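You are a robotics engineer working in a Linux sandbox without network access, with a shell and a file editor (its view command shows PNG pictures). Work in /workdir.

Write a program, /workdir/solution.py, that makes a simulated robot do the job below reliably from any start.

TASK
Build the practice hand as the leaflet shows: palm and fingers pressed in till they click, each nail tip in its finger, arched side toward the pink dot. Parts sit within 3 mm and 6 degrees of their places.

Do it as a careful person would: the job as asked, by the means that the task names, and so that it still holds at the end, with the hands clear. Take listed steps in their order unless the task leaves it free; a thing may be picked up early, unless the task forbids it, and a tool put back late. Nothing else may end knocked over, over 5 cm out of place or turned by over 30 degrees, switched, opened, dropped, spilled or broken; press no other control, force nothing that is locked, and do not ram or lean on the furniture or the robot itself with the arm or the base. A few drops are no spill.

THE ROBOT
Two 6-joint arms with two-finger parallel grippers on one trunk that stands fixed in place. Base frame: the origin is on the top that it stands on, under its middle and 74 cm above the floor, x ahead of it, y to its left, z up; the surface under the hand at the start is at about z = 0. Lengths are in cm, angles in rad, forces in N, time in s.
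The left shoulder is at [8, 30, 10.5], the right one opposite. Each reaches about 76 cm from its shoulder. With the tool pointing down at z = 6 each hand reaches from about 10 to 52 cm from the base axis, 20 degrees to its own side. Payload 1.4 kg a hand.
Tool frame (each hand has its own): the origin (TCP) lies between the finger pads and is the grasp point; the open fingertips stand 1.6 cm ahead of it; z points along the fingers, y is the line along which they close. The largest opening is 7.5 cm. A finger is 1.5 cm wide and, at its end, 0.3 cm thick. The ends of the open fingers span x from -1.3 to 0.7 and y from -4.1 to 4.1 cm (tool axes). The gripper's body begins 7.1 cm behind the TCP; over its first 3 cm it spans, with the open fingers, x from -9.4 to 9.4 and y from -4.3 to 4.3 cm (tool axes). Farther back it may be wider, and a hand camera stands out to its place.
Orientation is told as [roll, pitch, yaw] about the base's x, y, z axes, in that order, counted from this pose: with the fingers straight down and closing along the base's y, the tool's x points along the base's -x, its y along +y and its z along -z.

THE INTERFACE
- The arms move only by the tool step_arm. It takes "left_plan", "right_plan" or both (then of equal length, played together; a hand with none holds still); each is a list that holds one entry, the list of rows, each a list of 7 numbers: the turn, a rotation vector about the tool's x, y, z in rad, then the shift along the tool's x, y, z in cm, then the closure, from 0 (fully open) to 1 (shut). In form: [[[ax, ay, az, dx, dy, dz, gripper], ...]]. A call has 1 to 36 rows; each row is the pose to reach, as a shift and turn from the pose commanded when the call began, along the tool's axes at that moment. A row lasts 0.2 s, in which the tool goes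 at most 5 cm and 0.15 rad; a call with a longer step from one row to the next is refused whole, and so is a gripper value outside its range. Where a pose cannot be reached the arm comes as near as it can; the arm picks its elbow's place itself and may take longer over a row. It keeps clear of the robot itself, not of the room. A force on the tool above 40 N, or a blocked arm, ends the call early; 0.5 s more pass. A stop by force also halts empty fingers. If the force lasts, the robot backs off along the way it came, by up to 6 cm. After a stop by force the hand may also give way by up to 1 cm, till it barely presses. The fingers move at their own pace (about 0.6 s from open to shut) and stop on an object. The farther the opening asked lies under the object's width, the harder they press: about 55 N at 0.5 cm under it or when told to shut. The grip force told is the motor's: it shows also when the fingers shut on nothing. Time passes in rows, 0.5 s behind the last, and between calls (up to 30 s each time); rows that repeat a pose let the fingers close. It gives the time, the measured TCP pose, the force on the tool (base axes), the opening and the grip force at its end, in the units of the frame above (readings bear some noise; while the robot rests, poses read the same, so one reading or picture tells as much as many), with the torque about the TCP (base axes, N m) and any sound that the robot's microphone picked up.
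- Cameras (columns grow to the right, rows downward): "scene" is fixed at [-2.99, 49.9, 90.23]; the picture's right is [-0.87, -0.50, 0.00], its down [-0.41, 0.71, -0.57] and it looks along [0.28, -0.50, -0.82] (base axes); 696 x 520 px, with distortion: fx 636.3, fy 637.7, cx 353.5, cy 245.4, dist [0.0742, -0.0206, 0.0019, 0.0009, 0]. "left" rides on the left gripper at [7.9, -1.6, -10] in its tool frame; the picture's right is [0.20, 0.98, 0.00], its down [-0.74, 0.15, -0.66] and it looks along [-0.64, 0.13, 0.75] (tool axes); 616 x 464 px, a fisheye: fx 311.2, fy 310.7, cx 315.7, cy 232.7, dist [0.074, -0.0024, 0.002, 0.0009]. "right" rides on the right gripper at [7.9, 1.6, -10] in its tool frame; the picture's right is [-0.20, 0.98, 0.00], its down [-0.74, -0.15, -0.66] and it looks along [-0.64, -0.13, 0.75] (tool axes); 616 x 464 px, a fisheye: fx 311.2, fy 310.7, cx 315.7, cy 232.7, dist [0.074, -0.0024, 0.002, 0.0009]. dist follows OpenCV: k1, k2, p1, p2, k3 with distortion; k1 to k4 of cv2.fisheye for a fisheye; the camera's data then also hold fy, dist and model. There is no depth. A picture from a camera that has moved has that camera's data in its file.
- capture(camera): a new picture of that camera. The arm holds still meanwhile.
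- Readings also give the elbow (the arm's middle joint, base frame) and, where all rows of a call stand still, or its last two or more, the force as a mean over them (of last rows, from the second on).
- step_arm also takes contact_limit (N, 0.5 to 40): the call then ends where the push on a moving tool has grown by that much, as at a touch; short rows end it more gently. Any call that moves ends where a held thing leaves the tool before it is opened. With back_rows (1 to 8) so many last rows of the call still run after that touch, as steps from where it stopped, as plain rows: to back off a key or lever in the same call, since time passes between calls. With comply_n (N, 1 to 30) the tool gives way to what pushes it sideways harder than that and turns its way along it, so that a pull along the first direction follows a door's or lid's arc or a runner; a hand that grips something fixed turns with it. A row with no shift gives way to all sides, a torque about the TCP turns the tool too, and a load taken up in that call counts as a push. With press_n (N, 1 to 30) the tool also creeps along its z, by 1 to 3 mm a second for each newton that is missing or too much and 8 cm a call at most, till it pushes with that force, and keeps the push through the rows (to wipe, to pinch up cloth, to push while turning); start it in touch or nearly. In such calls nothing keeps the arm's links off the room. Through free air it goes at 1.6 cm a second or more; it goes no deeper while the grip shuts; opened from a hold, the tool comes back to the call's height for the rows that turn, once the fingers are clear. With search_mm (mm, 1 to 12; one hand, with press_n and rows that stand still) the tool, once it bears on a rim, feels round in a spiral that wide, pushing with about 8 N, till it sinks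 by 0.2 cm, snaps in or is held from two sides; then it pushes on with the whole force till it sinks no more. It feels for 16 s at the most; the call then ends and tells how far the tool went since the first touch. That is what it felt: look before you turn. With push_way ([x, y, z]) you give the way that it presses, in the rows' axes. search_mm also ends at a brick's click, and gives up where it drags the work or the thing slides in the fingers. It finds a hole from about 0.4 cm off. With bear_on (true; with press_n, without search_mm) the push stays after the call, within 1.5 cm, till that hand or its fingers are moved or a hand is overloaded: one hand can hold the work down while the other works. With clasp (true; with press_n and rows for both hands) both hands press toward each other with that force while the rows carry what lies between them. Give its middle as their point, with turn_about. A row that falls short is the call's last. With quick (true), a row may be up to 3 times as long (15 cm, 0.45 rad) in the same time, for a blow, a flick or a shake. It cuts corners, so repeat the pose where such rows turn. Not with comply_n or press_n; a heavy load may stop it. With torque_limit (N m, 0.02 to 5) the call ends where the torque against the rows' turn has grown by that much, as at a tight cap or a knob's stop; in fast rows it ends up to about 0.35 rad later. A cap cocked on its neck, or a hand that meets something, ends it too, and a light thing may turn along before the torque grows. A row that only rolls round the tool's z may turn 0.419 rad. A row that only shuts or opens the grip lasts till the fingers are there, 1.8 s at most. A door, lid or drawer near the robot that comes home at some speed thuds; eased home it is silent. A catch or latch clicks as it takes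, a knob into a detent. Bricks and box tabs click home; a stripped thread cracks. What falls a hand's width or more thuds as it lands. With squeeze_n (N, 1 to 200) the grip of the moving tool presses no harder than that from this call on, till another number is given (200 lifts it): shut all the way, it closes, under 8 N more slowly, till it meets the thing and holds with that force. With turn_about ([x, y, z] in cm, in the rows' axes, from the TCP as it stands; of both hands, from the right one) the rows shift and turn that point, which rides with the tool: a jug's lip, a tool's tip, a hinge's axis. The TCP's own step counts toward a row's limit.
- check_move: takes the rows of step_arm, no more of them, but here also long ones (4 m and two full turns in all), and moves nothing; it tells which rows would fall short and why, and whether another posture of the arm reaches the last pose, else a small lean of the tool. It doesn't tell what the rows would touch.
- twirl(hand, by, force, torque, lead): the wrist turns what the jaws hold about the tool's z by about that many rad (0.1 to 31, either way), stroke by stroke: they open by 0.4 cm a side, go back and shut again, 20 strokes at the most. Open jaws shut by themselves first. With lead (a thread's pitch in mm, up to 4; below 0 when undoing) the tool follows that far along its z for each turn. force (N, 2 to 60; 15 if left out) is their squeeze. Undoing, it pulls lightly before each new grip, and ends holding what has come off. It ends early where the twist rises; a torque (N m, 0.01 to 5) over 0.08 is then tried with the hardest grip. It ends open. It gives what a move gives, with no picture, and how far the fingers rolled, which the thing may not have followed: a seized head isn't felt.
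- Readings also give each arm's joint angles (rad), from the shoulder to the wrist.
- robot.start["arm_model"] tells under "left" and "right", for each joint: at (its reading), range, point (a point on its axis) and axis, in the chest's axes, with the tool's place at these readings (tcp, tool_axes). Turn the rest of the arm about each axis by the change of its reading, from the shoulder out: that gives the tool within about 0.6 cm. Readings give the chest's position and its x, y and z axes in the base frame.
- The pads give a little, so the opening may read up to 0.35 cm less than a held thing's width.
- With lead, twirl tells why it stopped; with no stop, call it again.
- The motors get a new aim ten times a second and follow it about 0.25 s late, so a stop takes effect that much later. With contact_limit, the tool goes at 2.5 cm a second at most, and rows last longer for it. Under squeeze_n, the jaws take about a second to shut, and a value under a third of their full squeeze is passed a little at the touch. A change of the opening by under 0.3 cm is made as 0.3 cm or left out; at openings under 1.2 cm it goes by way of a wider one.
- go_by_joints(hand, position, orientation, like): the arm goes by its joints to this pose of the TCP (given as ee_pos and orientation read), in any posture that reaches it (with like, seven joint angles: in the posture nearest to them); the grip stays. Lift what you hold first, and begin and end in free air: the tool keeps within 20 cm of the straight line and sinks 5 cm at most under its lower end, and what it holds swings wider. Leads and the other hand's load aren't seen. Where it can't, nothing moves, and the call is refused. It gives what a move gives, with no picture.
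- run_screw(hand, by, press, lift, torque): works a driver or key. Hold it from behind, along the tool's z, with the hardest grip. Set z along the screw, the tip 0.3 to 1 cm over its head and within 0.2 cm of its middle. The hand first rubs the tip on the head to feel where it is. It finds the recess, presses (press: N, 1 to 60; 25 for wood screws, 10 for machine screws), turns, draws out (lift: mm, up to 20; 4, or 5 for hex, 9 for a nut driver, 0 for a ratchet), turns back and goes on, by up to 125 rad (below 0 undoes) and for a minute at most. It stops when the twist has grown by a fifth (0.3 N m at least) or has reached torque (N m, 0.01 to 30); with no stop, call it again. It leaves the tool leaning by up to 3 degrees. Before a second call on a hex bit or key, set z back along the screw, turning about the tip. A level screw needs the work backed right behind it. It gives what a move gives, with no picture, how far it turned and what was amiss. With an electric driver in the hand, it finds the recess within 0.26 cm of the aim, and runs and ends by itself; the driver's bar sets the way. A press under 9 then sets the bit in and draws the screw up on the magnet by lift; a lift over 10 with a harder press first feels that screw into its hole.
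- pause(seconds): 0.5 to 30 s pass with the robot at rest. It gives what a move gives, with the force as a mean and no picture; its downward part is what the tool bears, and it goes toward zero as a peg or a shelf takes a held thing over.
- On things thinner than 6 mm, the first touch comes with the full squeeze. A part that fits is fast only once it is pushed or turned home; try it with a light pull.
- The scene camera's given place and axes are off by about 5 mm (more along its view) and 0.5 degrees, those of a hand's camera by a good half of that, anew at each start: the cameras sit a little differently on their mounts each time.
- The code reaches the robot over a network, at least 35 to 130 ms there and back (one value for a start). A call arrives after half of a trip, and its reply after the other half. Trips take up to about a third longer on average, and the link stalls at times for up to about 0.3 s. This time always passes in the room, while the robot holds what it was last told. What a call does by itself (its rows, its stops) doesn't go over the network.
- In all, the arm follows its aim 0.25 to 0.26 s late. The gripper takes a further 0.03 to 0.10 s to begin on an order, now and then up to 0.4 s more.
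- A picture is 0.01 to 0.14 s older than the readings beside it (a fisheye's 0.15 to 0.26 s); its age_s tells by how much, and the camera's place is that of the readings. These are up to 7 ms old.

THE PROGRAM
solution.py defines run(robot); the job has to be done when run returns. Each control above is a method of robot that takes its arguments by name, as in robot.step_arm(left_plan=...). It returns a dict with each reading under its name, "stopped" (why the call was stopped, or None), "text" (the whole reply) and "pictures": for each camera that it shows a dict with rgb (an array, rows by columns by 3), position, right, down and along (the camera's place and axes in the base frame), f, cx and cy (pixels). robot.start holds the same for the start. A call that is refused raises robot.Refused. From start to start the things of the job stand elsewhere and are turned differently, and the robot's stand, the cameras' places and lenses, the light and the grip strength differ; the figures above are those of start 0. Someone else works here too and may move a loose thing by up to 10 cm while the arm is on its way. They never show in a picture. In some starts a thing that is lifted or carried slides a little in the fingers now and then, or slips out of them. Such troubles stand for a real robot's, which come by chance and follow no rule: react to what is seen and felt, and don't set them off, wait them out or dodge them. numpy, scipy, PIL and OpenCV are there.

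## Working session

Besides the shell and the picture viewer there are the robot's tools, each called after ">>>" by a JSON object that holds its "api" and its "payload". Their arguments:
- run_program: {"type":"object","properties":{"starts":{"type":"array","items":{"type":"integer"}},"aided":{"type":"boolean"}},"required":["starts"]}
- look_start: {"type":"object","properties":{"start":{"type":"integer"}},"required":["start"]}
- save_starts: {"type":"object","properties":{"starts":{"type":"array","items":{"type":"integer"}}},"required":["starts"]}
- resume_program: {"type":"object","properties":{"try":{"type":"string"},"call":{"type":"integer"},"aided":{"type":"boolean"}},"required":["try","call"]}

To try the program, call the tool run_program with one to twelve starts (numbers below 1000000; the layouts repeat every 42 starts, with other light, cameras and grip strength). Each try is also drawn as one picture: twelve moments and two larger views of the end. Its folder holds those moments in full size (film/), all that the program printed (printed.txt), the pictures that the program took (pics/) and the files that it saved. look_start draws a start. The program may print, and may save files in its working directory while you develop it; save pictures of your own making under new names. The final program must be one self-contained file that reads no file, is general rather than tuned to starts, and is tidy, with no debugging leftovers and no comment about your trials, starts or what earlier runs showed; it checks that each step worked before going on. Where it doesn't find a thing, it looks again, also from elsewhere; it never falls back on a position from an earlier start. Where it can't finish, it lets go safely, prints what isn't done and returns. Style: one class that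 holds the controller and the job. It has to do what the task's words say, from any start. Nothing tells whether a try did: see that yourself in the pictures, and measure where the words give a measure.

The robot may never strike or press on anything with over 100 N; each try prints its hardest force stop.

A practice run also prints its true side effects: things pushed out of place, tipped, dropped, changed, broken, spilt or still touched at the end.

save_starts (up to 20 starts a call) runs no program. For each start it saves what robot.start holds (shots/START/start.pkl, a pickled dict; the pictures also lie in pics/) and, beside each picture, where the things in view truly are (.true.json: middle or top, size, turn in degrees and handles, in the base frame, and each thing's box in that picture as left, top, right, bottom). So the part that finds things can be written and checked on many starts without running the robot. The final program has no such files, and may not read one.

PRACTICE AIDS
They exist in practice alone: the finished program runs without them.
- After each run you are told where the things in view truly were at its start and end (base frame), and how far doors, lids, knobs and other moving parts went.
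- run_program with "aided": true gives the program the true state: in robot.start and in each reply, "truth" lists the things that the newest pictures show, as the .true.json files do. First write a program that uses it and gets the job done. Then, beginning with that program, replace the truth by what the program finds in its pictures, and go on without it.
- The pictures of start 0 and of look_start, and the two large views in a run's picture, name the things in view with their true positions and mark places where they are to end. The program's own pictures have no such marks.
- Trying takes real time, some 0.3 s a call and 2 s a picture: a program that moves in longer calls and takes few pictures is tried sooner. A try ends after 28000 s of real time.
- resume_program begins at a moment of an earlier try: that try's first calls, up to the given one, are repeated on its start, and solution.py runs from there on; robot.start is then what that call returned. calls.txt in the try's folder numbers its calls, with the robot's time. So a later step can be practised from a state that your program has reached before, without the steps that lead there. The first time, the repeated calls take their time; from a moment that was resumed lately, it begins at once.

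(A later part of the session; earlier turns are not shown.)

```bash
cd /workdir/dev; cat p60_plan.py p80_job.py
```

```text
    # ------------------------------------------------------------ choosing grips

    @staticmethod
    def pushing(arm, q, point, force):
        """How far the aims have to lie beyond the joints for the tool to bear on a point with a force (N)."""
        _, points, axes = chain(arm.name, q)
        return (np.cross(axes, point[..., None, :] - points) * force).sum(-1) / 100 / STIFFNESS

    def compliance(self, arm, q, point):
        """How far the aim has to run ahead for each newton of downward push (cm)."""
        return 100 * (self.pushing(arm, q, point, Z) ** 2 * STIFFNESS).sum(-1)

    def passing_costs(self, arm, tools, holds, ignore, care=0.1):
        """For each hold: how awkward its row of tool poses is for an arm; infinite if one can't be reached."""
        q = self.joints_for(arm, tools)
        slack, costs = margin(q).min(-1), np.full(len(q), np.inf)
        spans, other = np.array([(hold.opening, hold.width) for hold in holds]), self.other(arm)
        parked = self.arm_balls(other, self.rest_postures(other)[0])[-LINK_BALLS:] + [0, 0, 0, 1.0]
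        for span in np.unique(spans[slack > 0.04], axis=0):
            k = np.flatnonzero((slack > 0.04) & (spans == span).all(1))
            gaps = self.room(arm, q[k], ignore, list(set(span)), parked).min(-1)
            costs[k] = np.where(gaps > 0.02, 0.05 / slack[k] + care / (abs(gaps) + 0.06), np.inf)
        for T in [T for shunner, T in self.shunned if shunner is arm]:
            apart = inv(T) @ tools
            costs += 1.5 * np.exp(-norm(apart[..., :3, 3]) ** 2 / 25 - 5 * (3 - np.trace(apart[..., :3, :3], 0, -2, -1))).max(-1)
        return costs

    def pick_costs(self, arm, part, holds, T=None):
        tools = (self.where(part) if T is None else T) @ np.array([hold.T for hold in holds])
        tools = np.stack([tools @ shift(0, 0, -4), tools @ shift(0, 0, -1.5), tools, shift(0, 0, 2.5) @ tools], 1)
        return self.passing_costs(arm, tools, holds, [part]) + [hold.cost for hold in holds]

    def seat_pose(self, part):
        return self.where(self.things[SEATS[part.name].base]) @ SEATS[part.name].T

    def place_costs(self, arm, part, holds):
        """The cost of seating a part with each hold (rows) in each of its like turns (columns)."""
        place, seat, costs = SEATS[part.name], self.seat_pose(part), []
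        for turned in part.kind.turns:
            held = turned @ np.array([hold.T for hold in holds])
            way = [1.5 * place.aside + 2.3 * Z, 0.6 * place.aside + 1.2 * Z, -0.3 * Y, (0.3 - 2.5 * place.lean) * Y]
            tools = seat @ np.stack([held, held @ shift(0, 0, -1.5), held @ shift(0, 0, -3.5)]
                                    + [shift(*point + place.depth * Z) @ held for point in way], 1)
            cost = self.passing_costs(arm, tools, holds, [part], 0.25) + 0.8 * np.arccos(np.clip(-held[:, 2, 2], -1, 1)) ** 2
            if place.clicks:
                q = self.joints_for(arm, tools[:, 0])
                cost += self.press_costs(arm, q, seat[:3, 3])
            costs.append(cost)
        return np.transpose(costs)

    def press_costs(self, arm, q, point):
        return (6 * np.maximum(-margin(q + self.pushing(arm, q, point, -30 * Z)), 0)
                + 4 * np.maximum(self.compliance(arm, q, point) - 0.45, 0))

    def push_costs(self, arm, part, pushes):
        tools = self.where(part) @ np.array([push.T for push in pushes])
        costs = 2 * self.press_costs(arm, self.joints_for(arm, tools), app(self.where(part), pushes[0].point))
        tools = np.stack([tools @ shift(0, 0, -4), shift(0, 0, -HOVER) @ tools], 1)
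        return costs + self.passing_costs(arm, tools, pushes, [part], 0.25) + [push.cost for push in pushes]

    def resting_place(self, arm, part, hold, slant):
        """A pose on the table, clear of other things, in which a held part can be let go and is best taken again.

        With `slant`, the part may stand aslant by about that much, to tip over from there.
        """
        count = 2000
        rests = np.array([rest @ turned for rest in part.kind.rests for turned in part.kind.turns])
        rests = rests[self.rng.integers(len(rests), size=count)] @ pose(rz(self.rng.uniform(-np.pi, np.pi, count) * part.kind.rolls))
        slants = self.rng.normal(0, slant, (count, 3)) * [1, 1, 0]
        places = pose(rz(self.rng.uniform(-np.pi, np.pi, count)) @ rexp(slants), self.rng.uniform([18, -35, 0], [48, 35, 0], (count, 3)))
        places = places @ rests
        places[:, 2, 3] -= app(places, part.kind.mesh.corners)[..., 2].min(1)
        clear = gap_to_prisms(carried(places, part.kind.balls), self.obstacles(arm, [part]), 8.0)
        tools = places @ hold.T
        tools = np.stack([shift(0, 0, 4) @ tools, tools, tools @ shift(0, 0, -4)], 1)
        costs = self.passing_costs(arm, tools, [hold] * count, [part]) + np.where(clear > 2 + 3 * slant, -0.2 * clear, np.inf)
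        best = places[self.shortlist(costs + 0.03 * norm(places[:, :3, 3] - OPEN_TABLE) + 3 * norm(slants), 6)]
        return min(best, key=lambda T: 0 if slant else self.choose_pick(part, T).cost, default=None)

    def choose_pick(self, part, T=None):
        """The arm and the hold to take a part with, if any; it is handed over where no hold does for both ends."""
        holds, choices = part.kind.holds, []
        picks = {hand: self.pick_costs(arm, part, holds, T) for hand, arm in self.arms.items()}
        for hand, arm in self.arms.items():
            k = np.flatnonzero(np.isfinite(picks[hand]))
            if len(k):
                costs = picks[hand][k] + np.minimum(self.place_costs(arm, part, [holds[i] for i in k]).min(1), 100)
                choices.append((costs.min(), arm, holds[k[costs.argmin()]]))
        if choices and min(choice[0] for choice in choices) > HANDOVER_COST + 1.5:
            for hand, arm in self.arms.items():
                passing = self.plan_handover(arm, part, holds, picks[hand])
                if passing:
                    choices.append((passing.cost, arm, passing.given))
        cost, arm, hold = min(choices, key=lambda choice: choice[0], default=(np.inf, None, None))
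        return SimpleNamespace(cost=cost, arm=arm, hold=hold)

    def shortlist(self, costs, count):
        order = np.argsort(costs + self.rng.uniform(0, 1, len(costs)))[:count]
        return order[np.isfinite(costs[order])]

    def pair_costs(self, arm, holds, others):
        """How tight it gets for each hold of an arm (rows) beside each hold of the other arm (columns)."""
        a, b = (np.array([carried(hold.T, gripper_balls(hand, hold.opening, hold.width)) for hold in some])
                for hand, some in ((arm.name, holds), (OTHER[arm.name], others)))
        for balls in (a, b):
            balls[:, -BODY_BALLS:, 3] += 0.5
        gaps = np.array([(cdist(balls[:, :3], b[..., :3].reshape(-1, 3)) - balls[:, 3:]).min(0) for balls in a])
        gaps = (gaps.reshape(len(a), len(b), -1) - b[..., 3]).min(-1)
        return np.where(gaps > 0.45, HANDOVER_COST + 0.5 / np.maximum(gaps - 0.25, 0.2), np.inf)

    def plan_handover(self, giver, part, holds, costs):
        """Two holds that leave each other room, and a place in the air where both arms reach them.

        The taker's hold either serves for seating the part, or for giving it back to a hold that does.
        """
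        taker, takes = self.other(giver), part.kind.holds
        own = np.array([hold.cost for hold in takes])
        onward, back = (self.place_costs(arm, part, takes).min(1) + own for arm in (taker, giver))
        gives, taken, best = self.shortlist(costs, 45), self.shortlist(onward, 45), self.shortlist(back, 30)
        returned = {}
        if len(best):
            spare = self.rng.permutation(len(takes))[:110]
            via = self.pair_costs(taker, [takes[j] for j in spare], [takes[j] for j in best]) + back[best] + own[spare, None]
            returned = {j: takes[best[row.argmin()]] for j, row in zip(spare, via) if row.min() < onward[j]}
            onward[spare] = np.minimum(onward[spare], via.min(1))
            taken = np.union1d(taken, spare)
        if not len(gives) or not len(taken):
            return None
        pairs = costs[gives, None] + self.pair_costs(giver, [holds[i] for i in gives], [takes[j] for j in taken]) + onward[taken]
        for _ in range(25):
            i, j = np.unravel_index(pairs.argmin(), pairs.shape)
            if not np.isfinite(pairs[i, j]):
                break
            given, take = holds[gives[i]], takes[taken[j]]
            place = self.meeting_place(giver, part, given, take)
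            if place is not None and taken[j] in returned and self.meeting_place(taker, part, take, returned[taken[j]]) is None:
                pairs[:, j] = np.inf
            elif place is not None:
                return SimpleNamespace(cost=pairs[i, j], given=given, taken=take, place=place)
            pairs[:, j] += 0.3
            pairs[i, j] = np.inf
        return None

    def meeting_place(self, giver, part, given, taken):
        taker, back = self.other(giver), np.array([np.eye(4), shift(0, 0, -5)])

        def reach(places):
            give, take = (self.joints_for(arm, places[:, None] @ hold.T @ back) for arm, hold in ((giver, given), (taker, taken)))
            return give, take, np.minimum(margin(give), margin(take)).min(1)

        low, high = np.array([[20, -15, 14], [42, 18, 36]])
        places = pose(Rotation.random(3000, self.rng).as_matrix(), self.rng.uniform(low, high, (3000, 3)))
        places = places[np.argsort(-reach(places)[2])[:50]]
        near = places[:, None] @ nudge(self.rng.normal(0, [3, 3, 3, 0.2, 0.2, 0.2], (1500, 6))).reshape(50, 30, 4, 4)
        near[..., :3, 3] = np.clip(near[..., :3, 3], low, high)
        places = np.vstack([places, near[np.arange(50), reach(near.reshape(-1, 4, 4))[2].reshape(50, 30).argmax(1)]])
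        give, take, slack = reach(places)
        k = np.flatnonzero(slack > 0.12)
        if not len(k):
            return None
        a, b = self.arm_balls(giver, give[k, 0])[:, JAW_BALLS:, None], self.arm_balls(taker, take[k, 0])[:, None, -LINK_BALLS:]
        c, d = self.arm_balls(taker, take[k, 0])[:, JAW_BALLS:, None], self.arm_balls(giver, give[k, 0])[:, None, -LINK_BALLS:]
        gaps = np.min([(norm(a[..., :3] - b[..., :3]) - a[..., 3] - b[..., 3]).min((1, 2)),
                       (norm(c[..., :3] - d[..., :3]) - c[..., 3] - d[..., 3]).min((1, 2)),
                       self.room(giver, give[k], [part], None, NOBODY).min(1),
                       self.room(taker, take[k], [part], None, NOBODY).min(1),
                       gap_to_prisms(np.c_[places[k, :3, 3], np.full(len(k), 8.0)][:, None], self.obstacles(giver, [part]))], 0)
        merit = np.where(gaps > 2.5, np.minimum(slack[k], 0.4) - 0.01 * places[k, 2, 3], -np.inf)
        return places[k[merit.argmax()]] if np.isfinite(merit.max()) else None

    def shoves(self, part, count=500):
        """Pushes along the table that keep a part clear of other things: where they touch, their strokes, its poses."""
        T = self.where(part)
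        skin = app(T, cloud(part.kind.mesh, part.kind.tone)[::3]) * [1, 1, 0]
        middle, size = skin.mean(0), 0.7 * norm(skin.std(0))
        heading, aside, length = self.rng.uniform([-np.pi, 0.1, 2.5], [np.pi, 0.9, 9], (count, 3)).T
        along, across = np.moveaxis(skin @ rz(heading), -1, 0)[:2]
        line = across.min(1) + aside * np.ptp(across, axis=1)
        touches = skin[(along + 100 * (abs(across - line[:, None]) > 0.3)).argmin(1)]
        strokes = rz(heading)[:, :, 0] * length[:, None]
        places, yaws, poses = np.tile(middle, (count, 1)), np.zeros(count), []
        for _ in range(8):
            lever, step = (rz(yaws) @ (touches - middle)[..., None])[..., 0], strokes / 8
            slide = (size ** 2 * step + lever * (lever * step).sum(1)[:, None]) / (size ** 2 + norm(lever)[:, None] ** 2)
            places, yaws = places + slide, yaws + np.cross(lever, slide)[:, 2] / size ** 2
            poses.append(pose(rz(yaws), places) @ shift(*-middle) @ T)
        poses = np.stack(poses, 1)
        solids = self.obstacles(self.arms["left"], [part])
        gaps = gap_to_prisms(carried(poses, part.kind.balls), solids)
        least = min(gap_to_prisms(carried(T, part.kind.balls), solids) - 0.1, 1.2)
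        merit = np.minimum(gaps[:, -1], 4) - 0.1 * norm(places - OPEN_TABLE) + self.rng.uniform(0, 3, count)
        k = np.argsort(-merit)
        k = k[(gaps[k].min(1) > least) & (abs(yaws[k]) < 1.3)]
        return touches[k], strokes[k], poses[k]

    def plan_shove(self, part):
        """A push with shut jaws that should leave a part where it can be taken, or nearer to that."""
        T, plans = self.where(part), []
        for touch, stroke, poses in zip(*self.shoves(part)):
            lean = np.c_[self.rng.uniform(-0.6, 0.6, (150, 2)), np.zeros(150)]
            R = rexp(lean) @ rz(self.rng.uniform(-np.pi, np.pi, 150)) @ DOWN
            tools = pose(R, touch + 0.6 * Z - R @ [0.05, 0, 1.46])
            tools = tools[gap_to_prisms(carried(shift(*-unit(stroke)) @ tools, gripper_balls("left", 0)),
                                        placed(part.kind.prisms, T)) > 0.1]
            starts, ends = shift(*-1.8 * unit(stroke)) @ tools, shift(*stroke) @ tools
            rows = np.stack([starts @ shift(0, 0, -4), starts, (starts + ends) / 2, ends, shift(0, 0, 4) @ ends], 1)
            holds = [SimpleNamespace(T=inv(T) @ start, opening=0.0, width=0.0) for start in starts]
            costs = {hand: self.passing_costs(arm, rows, holds, [part]) for hand, arm in self.arms.items()}
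            hand = min(costs, key=lambda hand: costs[hand].min(initial=np.inf))
            if np.isfinite(costs[hand]).any():
                picks = [min(self.pick_costs(arm, part, part.kind.holds, after).min() for arm in self.arms.values())
                         for after in poses[[4, 7]]]
                cost = costs[hand].min() + np.minimum(picks, 8).sum() + 0.3 * norm(poses[-1, :3, 3] - OPEN_TABLE)
                plans.append(SimpleNamespace(cost=cost, arm=self.arms[hand],
                                             hold=holds[costs[hand].argmin()], stroke=stroke + 1.8 * unit(stroke), after=poses[-1]))
            if len(plans) == 20:
                break
        return min(plans, key=lambda plan: plan.cost, default=None)
    # ------------------------------------------------------------ the job

    def advance(self, part):
        """Does the next thing that brings a part nearer to its place."""
        if not self.things["stand"].sure:
            return self.locate(self.things["stand"])
        if self.is_arm(part.parent):
            arm, hold = part.parent, self.present_hold(part.parent)
            if part.unseen >= 3:
                return self.lay_down(arm)
            cost = self.place_costs(arm, part, [hold]).min()
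            plan = cost > 5.5 and self.plan_handover(arm, part, [hold], np.zeros(1))
            print('held %.1f' % cost, plan and '%.1f' % plan.cost)  # DEV
            if plan and plan.cost < cost:
                return self.hand_over(arm, plan)
            return self.insert(arm) if cost < 9 else self.lay_down(arm)
        base = self.things[SEATS[part.name].base]
        if part.parent is base and not part.sure:
            return self.inspect_seat(part)
        if part.parent is base and (part.clicked or (part.pushed < 3 and abs(self.offset(part)[5]) < 0.5)):
            return self.push_home(part)
        if not self.is_found(part) and part.maybe_seated:
            part.maybe_seated = False
            return self.inspect_seat(part)
        if part.parent is not base and not (self.is_found(part) and (part.parent or part).sure):
            self.locate(part)
        choice = self.choose_pick(part)
        if choice.hold is None:
            return self.shove(part)
        print('pick', part.name, choice.arm.name, '%.1f' % choice.cost, 'tool z', choice.hold.T[:3, 2], 'y', choice.hold.T[:3, 1])  # DEV
        return self.pick(choice.arm, part, choice.hold)

    def mount(self, part):
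        tries, self.sounds, self.shunned = TRIES, [], []
        while tries > 0:
            tries -= 1
            try:
                self.advance(part)
            except Trouble as trouble:
                print(f"{part.name}: {trouble}")
                tries -= trouble.weight - 1
                self.shunned += [(arm, self.where(arm)) for arm in self.arms.values()]
            if part.home:
                return
        raise Trouble(f"the {part.name} couldn't be put in its place")

    def stand_clear(self):
        """Sets down what is still held, and takes both hands away from the work."""
        for _ in range(3):
            for arm in self.arms.values():
                try:
                    if arm.held is not None:
                        self.lay_down(arm)
                    self.park(arm)
                except Trouble as trouble:
                    print(trouble)

    def build(self):
        try:
            self.survey()
            self.checkpoint('survey')  # DEV
            for name in SEATS:
                self.mount(self.things[name])
                self.checkpoint(name)  # DEV
            for name in STEPS[-1]:  # a last look at each nail, which also shows that its finger still stands
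                self.things[name].home = self.things[name].sure = False
                self.mount(self.things[name])
        except Trouble as trouble:
            print(trouble)
        self.stand_clear()
        missing = [name for name in SEATS if not self.things[name].home]
        print("Not done: " + ", ".join(missing) if missing else "The hand is built.")


def run(robot):
    HandBuilder(robot).build()
```

```bash
cd /workdir/dev; cat p70_hands.py
```

```text
    # ------------------------------------------------------------ taking and handing over

    def close_in(self, arm, part, hold):
        """Brings the jaws to a hold on a part, by sight."""
        def tool(back=0.0):
            return self.where(part) @ hold.T @ shift(0, 0, -back)

        subject = part.parent if getattr(part.parent, "name", "").endswith("rack") else part
        eyes = [arm, part.parent] if self.is_arm(part.parent) else [arm]
        self.ready_jaws(arm, hold.opening)
        self.travel(arm, self.joints_for(arm, tool(4)), [self.joints_for(arm, tool())])
        if not self.study(eyes, subject, self.family(part), SLIGHT):
            subject.sure = False
            raise Trouble(f"the {part.name} isn't where it was")
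        subject.sure = True
        self.check_roll(subject)
        if self.room(arm, self.joints_for(arm, tool()), [part]) < -0.25:
            raise Trouble(f"no room for the jaws at the {part.name}")
        flip, trim = pose(rx(np.pi)), np.zeros(3)
        run = self.run_up(arm, tool(2.2) @ flip, flip, oval(1, 1, 0, count=600))
        for start, back, near, strokes in ((3.2, 2.2, 0.4, 3), (2.2, 0, 0.2, 4)):
            for _ in range(strokes):
                self.peck(arm, np.array([tool(start), tool(back)]) @ shift(*trim), run)
                self.settle()
                miss = app(inv(tool(back)), self.where(arm)[:3, 3])
                print('   close_in miss', back, miss * 10)  # DEV
                trim -= 0.75 * miss * (1 if back or miss[2] > -0.5 else np.array([1, 1, 0]))
                if norm(miss) < near and abs(miss @ tool()[2, :3]) < 0.7 * near or norm(miss) > 3:
                    break
            if norm(miss) > 1.75 * near:
                self.glide(arm, tool(4))
                raise Trouble(f"the jaws don't get to the {part.name}")

    def grasp(self, arm, part, hold):
        T = inv(self.where(arm)) @ self.where(part)
        arm.closure = 1.0
        for squeeze, rows in ((5, 7), (hold.squeeze, 3)):
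            self.play({arm.name: [arm.aim] * rows}, squeeze_n=squeeze)
        print('   grasp width', arm.opening, hold.width)  # DEV
        if not max(hold.width - 0.7, EMPTY) < arm.opening < hold.width + 0.4:
            (part.parent or part).sure = False
            self.release(arm, hold.opening)
            raise Trouble(f"the jaws didn't close on the {part.name}")
        self.put(part, arm, shift(0, -app(T, hold.point)[1], 0) @ T, IN_SEAT)
        self.loosen(part, self.in_hand(part))
        arm.held, arm.hold = part, hold

    def release(self, arm, opening):
        """Opens the jaws and draws them back."""
        arm.held = arm.hold = None
        self.set_jaws(arm, opening)
        self.glide(arm, self.where(arm) @ shift(0, 0, -4))

    @staticmethod
    def in_hand(part, slide=1, pivot=1, twisted=1):
        """How far a held part may have slid, pivoted and twisted between the pads."""
        into = adjoint(inv(part.T) @ shift(0.05, 0, 0.85))
        return into @ np.diag(np.square([0.15 * slide, 0.08, 0.15 * slide, 0.045 * twisted, 0.09 * pivot, 0.045 * twisted])) @ into.T

    def check_held(self, eyes, part, about=()):
        """Sees how a part sits in the jaws, where it may have slid; a nail held flat shows only to the other hand."""
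        if part.parent.hold.width < 0.5 and len(eyes) == 1:
            return
        wider = [self.in_hand(part, 2, 4, 1), self.in_hand(part, 3, 2, 4)] * 14
        if not self.study(eyes, part, about, self.in_hand(part), wider):
            part.unseen += 1
            raise Trouble(f"the {part.name} doesn't show in the jaws")
        part.unseen = 0
        self.check_roll(part)

    def pick(self, arm, part, hold):
        place = SEATS[part.name]
        rise = 0.4 + (place.depth if part.parent is self.things[place.base] else PEG)
        self.close_in(arm, part, hold)
        self.grasp(arm, part, hold)
        part.clicked, part.pushed, part.unseen = False, 0, 0
        self.glide(arm, shift(0, 0, rise) @ self.where(arm), pace=0.1)
        self.glide(arm, shift(0, 0, 2) @ self.where(arm))
        self.check_held([arm], part)

    def present_hold(self, arm):
        return SimpleNamespace(**dict(vars(arm.hold), T=inv(arm.held.T)))

    def hand_over(self, giver, plan):
        part, taker = giver.held, self.other(giver)
        self.travel(giver, self.joints_for(giver, plan.place @ plan.given.T))
        self.check_held([giver], part)
        self.close_in(taker, part, plan.taken)
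        self.grasp(taker, part, plan.taken)
        self.release(giver, plan.given.opening)
        self.check_held([taker, giver], part)

    def lay_down(self, arm):
        """Sets the held part down on a free spot of the table."""
        part, hold = arm.held, self.present_hold(arm)
        for slant in (0.0, 0.3, 1.2):
            rest = self.resting_place(arm, part, hold, slant)
            if rest is not None:
                break
        else:
            raise Trouble(f"no way to set the {part.name} down")
        self.travel(arm, self.joints_for(arm, shift(0, 0, 4) @ rest @ hold.T))
        self.glide(arm, shift(0, 0, -0.3) @ rest @ hold.T, pace=0.12)
        self.settle()
        rest[:2, 3] = self.where(part)[:2, 3]
        self.lay_found(part, rest, 0.4, 0.05)
        part.sure = False
        if slant or part.unseen:
            self.lose(part)
        self.release(arm, hold.opening)

    def shove(self, part):
        """Pushes a part that can't be taken as it lies."""
        plan = part.parent is None and self.plan_shove(part)
        if not plan:
            raise Trouble(f"no way to take the {part.name}", 3)
        print('shove', plan.arm.name, '%.1f' % plan.cost, plan.stroke, fmt(twist(inv(self.where(part)) @ plan.after)))  # DEV
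        self.close_in(plan.arm, part, plan.hold)
        end = shift(*plan.stroke) @ self.where(plan.arm)
        self.lay_found(part, plan.after, 1.0, 0.2)
        part.sure = False
        self.glide(plan.arm, end, pace=0.12)
        self.glide(plan.arm, shift(*-unit(plan.stroke)) @ end, shift(*(4 * Z - unit(plan.stroke))) @ end)
        self.ready_jaws(plan.arm, FULL_OPENING)

    # ------------------------------------------------------------ seating

    def run_up(self, arm, top, held, aside):
        """A joint motion to lead into a stroke down the z of `top`, so that no joint sticks or turns back in it."""
        ends = self.joints_for(arm, top @ np.array([np.eye(4), shift(0, 0, -1)]) @ held)
        offsets = self.rng.uniform(-1, 1, (600, 6)) * [0.25, 0.25, 0.5, 0.04, 0.04, 0.06]
        offsets[:, :3] += 0.55 * aside + 1.3 * Z
        runs, slope = ends[0] - self.joints_for(arm, top @ nudge(offsets) @ held), ends[1] - ends[0]
        along = np.where(abs(slope) > 0.003, runs * np.sign(slope), abs(runs))
        merit = np.minimum(along / [0.012, 0.02, 0.02, 0.02, 0.02, 0.02], 1).sum(1)
        merit += 100 * np.minimum(margin(ends[0] - runs) - 0.02, 0) + 8 * np.minimum(self.room(arm, ends[0] - runs) - 0.4, 0)
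        return runs[merit.argmax()]

    def peck(self, arm, tools, run):
        """One smooth stroke through two tool poses, after drawing back by the run-up."""
        lag = np.where(run < 0, *self.lags(arm, arm.q))
        top, bottom = self.joints_for(arm, tools, lag)
        back = np.linspace(arm.q, top, 3)[1:].tolist() + np.linspace(top, top - run, 4)[1:].tolist()
        stroke = np.linspace(top, bottom, max(5, int(3.5 * norm(tools[1, :3, 3] - tools[0, :3, 3]))))[1:]
        rows = np.vstack([back, top - run, np.linspace(top - run, top, 7)[1:], stroke, bottom])
        return self.play({arm.name: np.vstack([self.led(arm, rows[:6]), rows[6:] + lag])})

    def offset(self, part):
        return twist(inv(self.seat_pose(part)) @ self.where(part))

    def is_in(self, part):
        offset = self.offset(part)
        return offset[2] < SEATS[part.name].depth - 0.3 and norm(offset[:2]) < 0.33

    def wriggle(self, arm, part):
        """Bears lightly on a part that has caught the rim of its seat, and turns it to and fro till it slips in."""
        start = self.where(part)
        give = self.pushing(arm, arm.q, start[:3, 3], -3 * Z)
        for before, after in zip((0, 1, -1, 2, -2, 3), (1, -1, 2, -2, 3, -3)):
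            tools = start @ pose(rz(0.05 * np.linspace(before, after, 5)[1:])) @ inv(part.T)
            self.play({arm.name: np.clip(self.led(arm, self.joints_for(arm, tools)) + give, LOW, HIGH)})
            print('   wriggle', after, fmt(self.offset(part) - SEATS[part.name].depth * np.eye(6)[2]))  # DEV
            if self.is_in(part) or norm(self.offset(part)[:2]) > 0.3:
                break

    def square_up(self, arm, part):
        """Turns a part that stands in its seat to the middle of its play."""
        turned = pose(rz(-self.offset(part)[5] * np.linspace(0.25, 1, 4)))
        self.follow({arm.name: self.joints_for(arm, self.where(part) @ turned @ inv(part.T))}, 0.12, learn=False)
        print('   square', fmt(self.offset(part)))  # DEV

    def enter(self, arm, part, eyes):
        """Pecks at a seat till the part is in its mouth, correcting by sight after each stroke."""
        place, trim, aloft = SEATS[part.name], np.zeros(6), True
        about = self.family(self.things[place.base])
        mouth = shift(0, 0, place.depth)
        run = self.run_up(arm, self.seat_pose(part) @ mouth, inv(part.T), place.aside)
        for attempt in range(10):
            heights, front = ((0.8, 0.4), 2 * place.lean) if aloft else ((0.25, -0.65), 0)
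            around = 0.05 * np.sqrt(max(attempt - 3, 0)) * (rz(2.4 * attempt) @ X)
            frames = self.seat_pose(part) @ mouth @ pose(None, np.outer(heights, Z) - front * Y + around)
            self.peck(arm, frames @ nudge(trim) @ shift(0, 0 if aloft else place.lean, 0) @ inv(part.T), run)
            self.settle()
            miss = twist(inv(frames[1]) @ self.where(part))
            self.recognise([self.capture(eye.name) for eye in eyes], part, about, self.in_hand(part))
            offset = self.offset(part) - twist(mouth)
            print('   peck', attempt, 'miss', fmt(miss), 'off', fmt(offset))  # DEV
            if not aloft and not self.is_in(part) and offset[2] < -0.06 and norm(offset[:2]) < 0.15:
                self.wriggle(arm, part)
            if self.is_in(part):
                return
            if offset[2] > (1.6 if aloft else 0.6) or norm(trim[:3]) > 2.5 or (aloft and attempt == 3):
                break
            trim -= 0.7 * miss * (1 if aloft else np.array([1, 1, 0, 0, 0, 0.5]))
            aloft &= norm(miss[:3]) > 0.5
        self.glide(arm, shift(0, 0, 2.5) @ self.where(arm))
        raise Trouble(f"the {part.name} doesn't go into its place")

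    def press(self, arm, tool, point, forces):
        """Bears down on a point in ever harder pulses, till a click is heard or the tool slides past its due pose."""
        q, self.sounds = self.joints_for(arm, tool), []
        give, most = self.pushing(arm, q, point, -Z), LONGEST_LEAD / self.compliance(arm, q, point)
        for force in np.unique(np.minimum(forces, most)):
            pulse = np.r_[np.arange(2, force - 2, 3.5), force, force - 1, force, np.arange(force - 3, 2, -4.5), 2, 2]
            whole = self.play({arm.name: np.clip(q + pulse[:, None] * give, LOW, HIGH)})
            print('   press %.0f' % force, 'c %.2f' % (24 / most), (self.where(arm) - tool)[:3, 3] * 10, self.sounds)  # DEV
            if "snap" in self.sounds or not whole or (tool - self.where(arm))[2, 3] > 0.45:
                break

    def clicked(self):
        return [sound for sound in self.sounds if sound != "thud"][-1:] == ["snap"]

    def insert(self, arm):
        part, other = arm.held, self.other(arm)
        place = SEATS[part.name]
        base = self.things[place.base]
        turned = part.kind.turns[self.place_costs(arm, part, [self.present_hold(arm)]).argmin()]
        self.reframe(part, inv(turned))

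        def tool(height, aside=0.0, yaw=0.0):
            return self.seat_pose(part) @ pose(rz(yaw), height * Z + aside * place.aside) @ inv(part.T)

        way = self.joints_for(arm, np.array([tool(place.depth + 2.3, 1.5), tool(place.depth), tool(0), tool(0) @ shift(0, 0, -4)]))
        self.travel(arm, way[0], way)
        mouth = self.seat_pose(part) @ shift(0, 0, place.depth)
        points = app(mouth, np.stack(grid([-0.6, 0.6], [-0.5], [0.1, 0.8, 1.5]), -1))
        own = unit((tool(place.depth) @ self.cameras[arm.name].T)[:3, 3] - mouth[:3, 3])
        for reach in ((11, 20), (20, 28)):
            if self.watch(other, points, reach, (0.15, 0.9), [part], self.arm_balls(arm, way),
                          lambda ways: norm(np.cross(ways, own)) - 0.5 * ways @ mouth[:3, 1]):
                break
        eyes, about = [arm, other], self.family(base)
        self.check_held(eyes, part, about)
        if not self.shows(base):
            self.things["stand"].sure = False
            raise Trouble(f"the {base.name} isn't where it was")
        self.glide(arm, tool(place.depth + 1.5, 0.5))
        self.sounds, part.maybe_seated = [], True
        self.enter(arm, part, eyes)
        for attempt in range(3):
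            height, yaw = self.offset(part)[[2, 5]]
            ease = 0.2 * (attempt > 0 and height < place.depth - 0.8)
            self.follow({arm.name: self.line(arm, tool(height + ease, 0, yaw), tool(-0.3, 0, yaw))}, 0.12, learn=False)
            self.study(eyes, part, about, self.in_hand(part))
            print('   down', fmt(self.offset(part)))  # DEV
            if self.offset(part)[2] < 0.4:
                break
        height = self.offset(part)[2]
        if not self.is_in(part):
            self.glide(arm, shift(0, 0, place.depth + 2 - height) @ self.where(arm))
            raise Trouble(f"the {part.name} doesn't slide into its place")
        for _ in range(2):
            if abs(self.offset(part)[5]) > 0.017 and not self.clicked():
                self.square_up(arm, part)
        if place.clicks and not self.clicked():
            self.press(arm, shift(0, 0, -height) @ self.where(arm), self.seat_pose(part)[:3, 3], GRIP_FORCES)
        self.put(part, base, place.T, UNSEATED)
        self.release(arm, arm.hold.opening)
        self.settle()
        self.judge([self.capture(eye.name) for eye in eyes], part, height)

    def judge(self, pics, part, highest):
        """Sees whether a part is in its seat, how high it stands there, and whether it is home."""
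        place, heights = SEATS[part.name], np.arange(0, max(highest, 0) + 0.25, 0.35)
        base, merits = self.things[place.base], []
        for height in heights:
            self.put(part, base, place.T @ shift(0, 0, height), UNSEATED)
            merits.append(self.quality(self.match(pics, self.family(part)), part) if len(heights) > 1 else 1)
        self.put(part, base, place.T @ shift(0, 0, heights[np.argmax(merits)]), UNSEATED)
        if not self.recognise(pics, part, self.family(part), UNSEATED):
            self.lose(part)
            raise Trouble(f"the {part.name} doesn't show in its place")
        offset = self.offset(part)
        print('   released', fmt(offset), self.sounds)  # DEV
        part.sure, part.clicked = True, self.clicked() or (part.clicked and "pop" not in self.sounds)
        part.home = part.clicked if place.clicks else offset[2] < 0.15
        part.home &= norm(offset[:3]) < 0.3 and norm(offset[3:5]) < 0.1
        if part.home:
            self.put(part, base, place.T, IN_SEAT)
        else:
            self.check_roll(part)

    def inspect_seat(self, part):
        """Takes a fresh look at a part's seat, with a free hand."""
        place, seat = SEATS[part.name], self.seat_pose(part)
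        family = self.family(self.things[place.base])
        pic = self.look_at(app(seat, part.kind.balls[:, :3]), (14, 24), (0.1, 0.6), family, lambda ways: -ways @ seat[:3, 1])
        if pic is None:
            raise Trouble(f"no view of the {part.name}'s place")
        self.judge([pic], part, place.depth)

    def push_home(self, part):
        """Presses on the top of a part that stands in its seat, with shut jaws."""
        pushes, place = part.kind.pushes, SEATS[part.name]
        costs = {hand: self.push_costs(arm, part, pushes) for hand, arm in self.arms.items()}
        arm = self.arms[min(costs, key=lambda hand: costs[hand].min())]
        if not np.isfinite(costs[arm.name].min()):
            raise Trouble(f"no way to press on the {part.name}")
        push, height = pushes[costs[arm.name].argmin()], self.offset(part)[2]
        print('   push', arm.name, '%.1f' % costs[arm.name].min(), push.T[:3, 2], push.T[:3, 0])  # DEV
        self.close_in(arm, part, push)
        part.pushed += 1
        tool = shift(0, 0, -HOVER - height) @ self.where(part) @ push.T
        self.follow({arm.name: self.line(arm, tool)}, 0.1, learn=False)
        self.press(arm, tool, app(self.where(part), push.point), TOP_FORCES if place.clicks else (4,))
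        self.glide(arm, shift(0, 0, 1.5) @ self.where(arm), shift(0, 0, 1.5) @ self.where(arm) @ shift(0, 0, -3))
        self.inspect_seat(part)
```

```bash
cd /workdir/dev; cat p10_geometry.py p22_space.py
```

```text
import re
from types import SimpleNamespace

import cv2
import numpy as np
from scipy.spatial.distance import cdist
from scipy.spatial.transform import Rotation

# ---------------------------------------------------------------- geometry
# Lengths are in cm. Poses are 4 x 4 matrices; most helpers take stacks of them.


def turn(axis, angle):
    """Rotation about the x, y or z axis (0, 1 or 2)."""
    angle = np.asarray(angle, float)
    i, j = (axis + 1) % 3, (axis + 2) % 3
    R = np.zeros(angle.shape + (3, 3))
    R[..., axis, axis] = 1
    R[..., i, i] = R[..., j, j] = np.cos(angle)
    R[..., j, i] = np.sin(angle)
    R[..., i, j] = -np.sin(angle)
    return R


def rx(angle):
    return turn(0, angle)


def ry(angle):
    return turn(1, angle)


def rz(angle):
    return turn(2, angle)


def rexp(vector):
    return Rotation.from_rotvec(vector).as_matrix()


def rlog(R):
    return Rotation.from_matrix(R).as_rotvec()


def pose(R=None, p=(0, 0, 0)):
    R = np.eye(3) if R is None else np.asarray(R)
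    p = np.asarray(p, float)
    T = np.zeros(np.broadcast_shapes(R.shape[:-2], p.shape[:-1]) + (4, 4))
    T[..., :3, :3], T[..., :3, 3], T[..., 3, 3] = R, p, 1
    return T


def shift(x, y, z):
    return pose(None, (x, y, z))


def inv(T):
    R = np.swapaxes(T[..., :3, :3], -1, -2)
    return pose(R, -(R @ T[..., :3, 3:])[..., 0])


def app(T, points):
    """Points (one, or rows of them) carried by a pose or by a stack of poses."""
    points = np.asarray(points, float)
    if points.ndim == 1:
        return T[..., :3, :3] @ points + T[..., :3, 3]
    return points @ np.swapaxes(T[..., :3, :3], -1, -2) + T[..., None, :3, 3]


def twist(T):
    return np.concatenate([T[..., :3, 3], rlog(T[..., :3, :3])], -1)


def nudge(x):
    return pose(rexp(x[..., 3:]), x[..., :3])


def adjoint(T):
    """Carries a small motion (shift, turn) from the frame T into its parent frame."""
    R = T[:3, :3]
    return np.block([[R, np.cross(T[:3, 3], R.T).T], [np.zeros((3, 3)), R]])


def norm(v):
    return np.linalg.norm(v, axis=-1)


def unit(v):
    v = np.asarray(v, float)
    return v / (norm(v)[..., None] + 1e-12)


def wrap(angle):
    return (angle + np.pi) % (2 * np.pi) - np.pi


def grid(*axes):
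    """Every combination of the given values, as one flat array for each axis."""
    return [a.ravel() for a in np.meshgrid(*axes, indexing="ij")]


# ---------------------------------------------------------------- the arms
# Joints here: base yaw, shoulder, elbow, wrist pitch, wrist yaw, wrist roll.

SIDE = {"left": 1, "right": -1}
OTHER = {"left": "right", "right": "left"}
LOW = np.array([-2.5, -1.53, 0.55, -1.53, -1.53, -2.05])
HIGH = np.array([2.5, 2.05, 3.05, 1.53, 1.53, 2.05])
STIFFNESS = np.array([80.0, 80, 80, 10, 10, 10])  # N m / rad
FLANGE = np.array([[0.0, 0, 1], [0, 1, 0], [-1, 0, 0]])
DOWN = np.diag([-1.0, 1, -1])
WRIST_TO_TCP = np.array([4.4, 0, 16.63])
FULL_OPENING = 7.5


def shoulder(hand):
    return np.array([6, 30 * SIDE[hand], 10.5])


def chain(hand, q):
    """The tool's pose, and a point and the axis of each joint."""
    q = np.moveaxis(np.asarray(q, float), -1, 0)
    R1 = rz(q[0])
    base = shoulder(hand) + 0 * R1[..., 0]
    upper = base + 2 * R1[..., 0]
    elbow = upper + 26.4 * (R1 @ ry(q[1]))[..., 2]
    pitch = elbow + R1 @ ry(q[1] + q[2] - np.pi / 2) @ [24.5, 0, 6]
    R4 = R1 @ ry(q[1] + q[2] + q[3] - np.pi / 2)
    wrist = pitch + 7.4 * R4[..., 0]
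    R = R4 @ rz(q[4]) @ rx(q[5]) @ FLANGE
    points = np.stack([base, upper, elbow, pitch, wrist, wrist], -2)
    axes = np.stack([R1[..., 2], R1[..., 1], R1[..., 1], R1[..., 1], R4[..., 2], R[..., 2]], -2)
    return pose(R, wrist + R @ WRIST_TO_TCP), points, axes


def fk(hand, q):
    return chain(hand, q)[0]


def jacobian(hand, q, point):
    """Speed of a point on the tool and the tool's spin, for each joint (6 x 6)."""
    _, points, axes = chain(hand, q)
    return np.vstack([np.cross(axes, point - points).T, axes.T])


def ik(hand, T):
    """Joint angles for a tool pose; out of reach, the elbow lies beyond its range."""
    R = T[..., :3, :3]
    w = np.moveaxis(T[..., :3, 3] - R @ WRIST_TO_TCP - shoulder(hand), -1, 0)
    yaw = np.arctan2(w[1], w[0])
    M = rz(-yaw) @ R @ FLANGE.T
    slope = np.arctan2(-M[..., 2, 0], M[..., 0, 0])
    x, z = np.hypot(w[0], w[1]) - 2 - 7.4 * np.cos(slope), w[2] + 7.4 * np.sin(slope)
    fore = np.hypot(24.5, 6)
    c = (x * x + z * z - 26.4 ** 2 - fore ** 2) / (2 * 26.4 * fore)
    bend = np.arccos(np.clip(c, -1, 1))
    q2 = np.arctan2(x, z) - np.arctan2(fore * np.sin(bend), 26.4 + fore * np.cos(bend))
    q3 = bend + np.arctan2(6, 24.5)
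    return np.stack([yaw, q2, q3, wrap(slope + np.pi / 2 - q2 - q3),
                     np.arcsin(np.clip(M[..., 1, 0], -1, 1)), np.arctan2(-M[..., 1, 2], M[..., 1, 1])], -1)


def margin(q):
    """How far the joints stay from their ends (rad)."""
    return np.minimum(q - LOW, HIGH - q).min(-1)


def weight_torque(hand, q):
    """Rough torque of the arm's own weight on each joint (N m)."""
    T, p, axes = chain(hand, q)
    z = T[..., :3, 2]
    links = [((p[..., 1, :] + p[..., 2, :]) / 2, 1.3), ((p[..., 2, :] + p[..., 3, :]) / 2, 0.9),
             (p[..., 4, :], 0.45), (p[..., 4, :] + 3 * z, 0.35), (p[..., 4, :] + 9 * z, 0.6)]
    torque = 0
    for last, (centre, mass) in enumerate(links, 1):
        moment = np.cross(centre[..., None, :] - p, [0, 0, -0.0981 * mass])
        torque = torque + (moment * axes).sum(-1) * (np.arange(6) <= last)
    return torque


def nominal_mount(hand):
    """A hand camera's pose in its tool frame."""
    s = SIDE[hand]
    axes = [[0.2034 * s, 0.9791, 0], [-0.738, 0.1533 * s, -0.6572], [-0.6435, 0.1337 * s, 0.7537]]
    return pose(rexp(rlog(np.transpose(axes))), [7.9, -1.62 * s, -10])


# ---------------------------------------------------------------- cameras


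def project(pic, points):
    """Pixels of points that are given in the camera's frame."""
    d, (x, y, z) = pic["dist"], np.moveaxis(np.asarray(points, float), -1, 0)
    if pic["model"] == "fisheye":
        r = np.hypot(x, y) + 1e-9
        t = np.arctan2(r, z)
        s = t * t
        k = t * (1 + s * (d[0] + s * (d[1] + s * (d[2] + s * d[3])))) / r
        u, v = x * k, y * k
    else:
        a, b = x / np.maximum(z, 0.1), y / np.maximum(z, 0.1)
        s = np.minimum(a * a + b * b, 2)
        k = 1 + s * (d[0] + s * (d[1] + s * d[4]))
        u = a * k + 2 * d[2] * a * b + d[3] * (s + 2 * a * a)
        v = b * k + 2 * d[3] * a * b + d[2] * (s + 2 * b * b)
    return np.stack([u * pic["f"] + pic["cx"], v * pic["fy"] + pic["cy"]], -1)


def rays(pic, pixels):
    """Unit rays through pixels, in the camera's frame."""
    d, (u, v) = pic["dist"], np.moveaxis(np.asarray(pixels, float), -1, 0)
    a, b = (u - pic["cx"]) / pic["f"], (v - pic["cy"]) / pic["fy"]
    if pic["model"] == "fisheye":
        t = r = np.hypot(a, b) + 1e-12
        for _ in range(8):
            s = t * t
            t = r / (1 + s * (d[0] + s * (d[1] + s * (d[2] + s * d[3]))))
        return np.stack([a / r * np.sin(t), b / r * np.sin(t), np.cos(t)], -1)
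    x, y = a, b
    for _ in range(6):
        s = x * x + y * y
        k = 1 + s * (d[0] + s * (d[1] + s * d[4]))
        x, y = ((a - 2 * d[2] * x * y - d[3] * (s + 2 * x * x)) / k,
                (b - 2 * d[3] * x * y - d[2] * (s + 2 * y * y)) / k)
    return unit(np.stack([x, y, np.ones_like(x)], -1))


def in_picture(pic, pixels, border=4):
    height, width = pic["rgb"].shape[:2]
    inside = (pixels > border).all(-1) & (pixels < [width - 1 - border, height - 1 - border]).all(-1)
    if pic["model"] == "fisheye":
        inside &= norm(pixels - [pic["cx"], pic["cy"]]) < 1.15 * pic["f"] - border
    return inside



# ---------------------------------------------------------------- free space
# The robot and what it holds are balls (rows of x, y, z, radius); the room is prisms.


def prism(half, centre=(0, 0, 0), radius=0.0, R=None):
    """A box whose upright edges are rounded."""
    return SimpleNamespace(T=pose(R, centre), half=np.array(half, float), radius=radius)


def placed(prisms, T):
    return [SimpleNamespace(T=T @ s.T, half=s.half, radius=s.radius) for s in prisms]


def distance(solid, points):
    p = abs((points - solid.T[:3, 3]) @ solid.T[:3, :3]) - solid.half
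    x, y, z = p[..., 0] + solid.radius, p[..., 1] + solid.radius, p[..., 2]
    flat = np.hypot(np.maximum(x, 0), np.maximum(y, 0)) + np.minimum(np.maximum(x, y), 0) - solid.radius
    return np.hypot(np.maximum(flat, 0), np.maximum(z, 0)) + np.minimum(np.maximum(flat, z), 0)


def filled(prisms):
    """Balls that roughly fill the given prisms."""
    balls = []
    for s in prisms:
        r = s.half.min()
        axes = [np.linspace(r - h, h - r, 1 + int(np.ceil(1.5 * (h - r) / max(r, 0.4)))) for h in s.half]
        points = app(s.T, np.stack(grid(*axes), -1))
        balls.append(np.c_[points, np.maximum(-distance(s, points), 0.1)])
    return np.vstack(balls)


def carried(T, balls):
    points = app(T, balls[:, :3])
    return np.concatenate([points, np.broadcast_to(balls[:, 3:], points.shape[:-1] + (1,))], -1)


def jaw_balls(opening):
    balls = []
    for z, low, inner, outer, count in ((1.3, -0.7, 0, 0.3, 3), (0.5, -1.45, 0, 0.45, 3),
                                        (-0.4, -2.2, 0.05, 0.6, 4), (-1.4, -3.1, 0.1, 0.85, 4),
                                        (-2.8, -4.3, 0.2, 1.4, 4), (-4.4, -5.8, 0.25, 2.1, 4),
                                        (-6.4, -8.8, 0.3, 2.8, 4)):
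        r = (outer - inner) / 2
        balls += [[x, side * (opening / 2 + inner + r), z, r]
                  for x in np.linspace(low + r, 0.7 - r, count) for side in (-1, 1)]
    return np.array(balls)


def gripper_balls(hand, *openings):
    body = [[x, y, -8.7, 2.4] for x in (-7, -4.3, -1.4) for y in (-3, 0, 3)]
    motor = [[-4.4, 0, -12.5, 3.6], [-4.4, 0, -16.6, 4.0]]
    camera = [[x, -0.2 * x * SIDE[hand], z, r] for x, z, r in ((1, -14, 1.5), (4.5, -12.7, 1.5), (8.2, -10.9, 2))]
    return np.vstack([*map(jaw_balls, openings), body, motor, camera])


def link_balls(hand, q):
    _, p, axes = chain(hand, q)
    upper, elbow, pitch, wrist = (p[..., k, :] for k in (1, 2, 3, 4))
    along, side = unit(pitch - elbow), axes[..., 2, :]
    crook = elbow + 1.4 * along + 5.8 * np.cross(along, side)
    fork = elbow + 4.5 * along + 3.8 * np.cross(along, side)
    centres = ([upper + (elbow - upper) * t for t in (0, 0.2, 0.4, 0.6, 0.8, 1)] + [fork - 3.2 * side, fork + 3.2 * side]
               + [crook + (pitch - crook) * t for t in (0.05, 0.25, 0.45, 0.65, 0.83, 1)]
               + [wrist + 5.5 * axes[..., 4, :], (pitch + wrist) / 2 + 4 * axes[..., 4, :]])
    radii = [6, 4.5, 4, 4, 4.5, 5.4, 4.8, 4.8, 4.5, 4.2, 4.2, 4, 4, 4.6, 4.3, 3.3]
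    centres = np.stack(centres, -2)
    return np.concatenate([centres, np.broadcast_to(np.c_[radii], centres.shape[:-1] + (1,))], -1)


def gap_to_prisms(balls, prisms, far=6.0):
    """The least gap for each set of balls, told exactly where it is under `far`."""
    flat = balls.reshape(-1, 4)
    gaps = np.full(len(flat), far)
    low = flat[:, 2] - flat[:, 3]
    for s in prisms:
        extent = abs(s.T[:3, :3]) @ s.half + far
        k = np.flatnonzero(low < s.T[2, 3] + extent[2])
        k = k[(abs(flat[k, :2] - s.T[:2, 3]) - flat[k, 3:] < extent[:2]).all(1)]
        gaps[k] = np.minimum(gaps[k], distance(s, flat[k, :3]) - flat[k, 3])
    return gaps.reshape(balls.shape[:-1]).min(-1)


def gap_to_balls(balls, others, far=6.0):
    flat = balls.reshape(-1, 4)
    gaps = np.full(len(flat), far)
    for ball in others:
        k = np.flatnonzero(abs(flat[:, 1] - ball[1]) - flat[:, 3] < ball[3] + far)
        gaps[k] = np.minimum(gaps[k], norm(flat[k, :3] - ball[:3]) - flat[k, 3] - ball[3])
    return gaps.reshape(balls.shape[:-1]).min(-1)


def gap_to_table(balls):
    return (balls[..., 2] - balls[..., 3]).min(-1)


FIXTURES = [prism((5.5, 5.5, 4.5), (0, 0, 4.5), 5.5),
            prism((2.5, 2.5, 50), (-15, 0, 53), 2.5, ry(-0.31)),
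            *[prism((4.2, 10.5, 0.9), (6, y, 0.9)) for y in (-30, 30)],
            *[prism((4.5, 4.5, 4), (6, y, 4), 4) for y in (-30, 30)],
            prism((100, 10, 100), (40, -63, 50)), prism((10, 100, 100), (88, 0, 50))]


LOW_THINGS, LEAFLET_ZONE = prism((30, 60, 5), (46, 0, 5)), prism((20, 60, 15), (66, 0, 6), 0, ry(0.47))
CORNER_WALLS = [prism((10, 100, 100), rz(yaw) @ [74, 0, 50], 0, rz(yaw)) for yaw in (-np.pi / 4, np.pi / 4)]
BACK_WALL = prism((100, 10, 100), (0, 52, 50))  # as seen from the stand
OPEN_TABLE = np.array([33.0, 0, 0])
NOBODY = np.zeros((0, 4))
JAW_BALLS, BODY_BALLS, LINK_BALLS = len(jaw_balls(0)), len(gripper_balls("left")), len(link_balls("left", LOW))


def between(a, b, step=0.05):
    """Joint angles along the straight way from a to b, without a."""
    count = max(int(np.ceil(abs(b - a).max() / step)), 1)
    return a + (b - a) * np.arange(1, count + 1)[:, None] / count


def find_route(start, goal, room, likely, rng, wanted=2.3):
    """Corners of a way through joint space; room(q) tells the gap that postures leave."""
    ends = np.array([start, goal])
    at_ends = np.minimum(room(ends), wanted) - 0.25

    def free(a, b):
        q = between(a, b, 0.04)
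        need = np.minimum(at_ends + 6 * abs(q[:, None] - ends).max(-1), wanted).min(-1)
        return (room(q[::4]) >= need[::4]).all() and (room(q) >= need).all()

    if free(start, goal):
        return [goal]
    weights = np.array([1, 1, 1, 0.5, 0.5, 0.3])
    trees = [[(start, [])], [(goal, [])]]
    for attempt, spread in enumerate((0.0, 0.2, 0.35, 0.5, 0.7) + (0.15, 0.3, 0.5) * 4):
        seeds = np.array([q for q, _ in min(trees, key=len)]) if attempt > 4 else np.vstack([likely, ends, ends.mean(0)])
        vias = likely if spread == 0 else (
            seeds[rng.integers(len(seeds), size=150)] + rng.normal(0, spread, (150, 6)) * [0.6, 0.6, 0.6, 1, 1, 1])
        vias = np.clip(vias, LOW + 0.05, HIGH - 0.05)
        vias = vias[room(vias) >= wanted]
        for via in (vias if attempt > 4 else vias[np.argsort(norm((vias[:, None] - ends) * weights).sum(1))])[:16]:
            ways = []
            for tree in trees:
                near = sorted(tree[1:], key=lambda knot: norm((knot[0] - via) * weights))[:2]
                way = next((path + [via] for q, path in tree[:1] + near if free(q, via)), None)
                if way:
                    tree.append((via, way))
                    ways.append(way)
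            if len(ways) == 2:
                return ways[0] + ways[1][-2::-1] + [goal]
    return None
```

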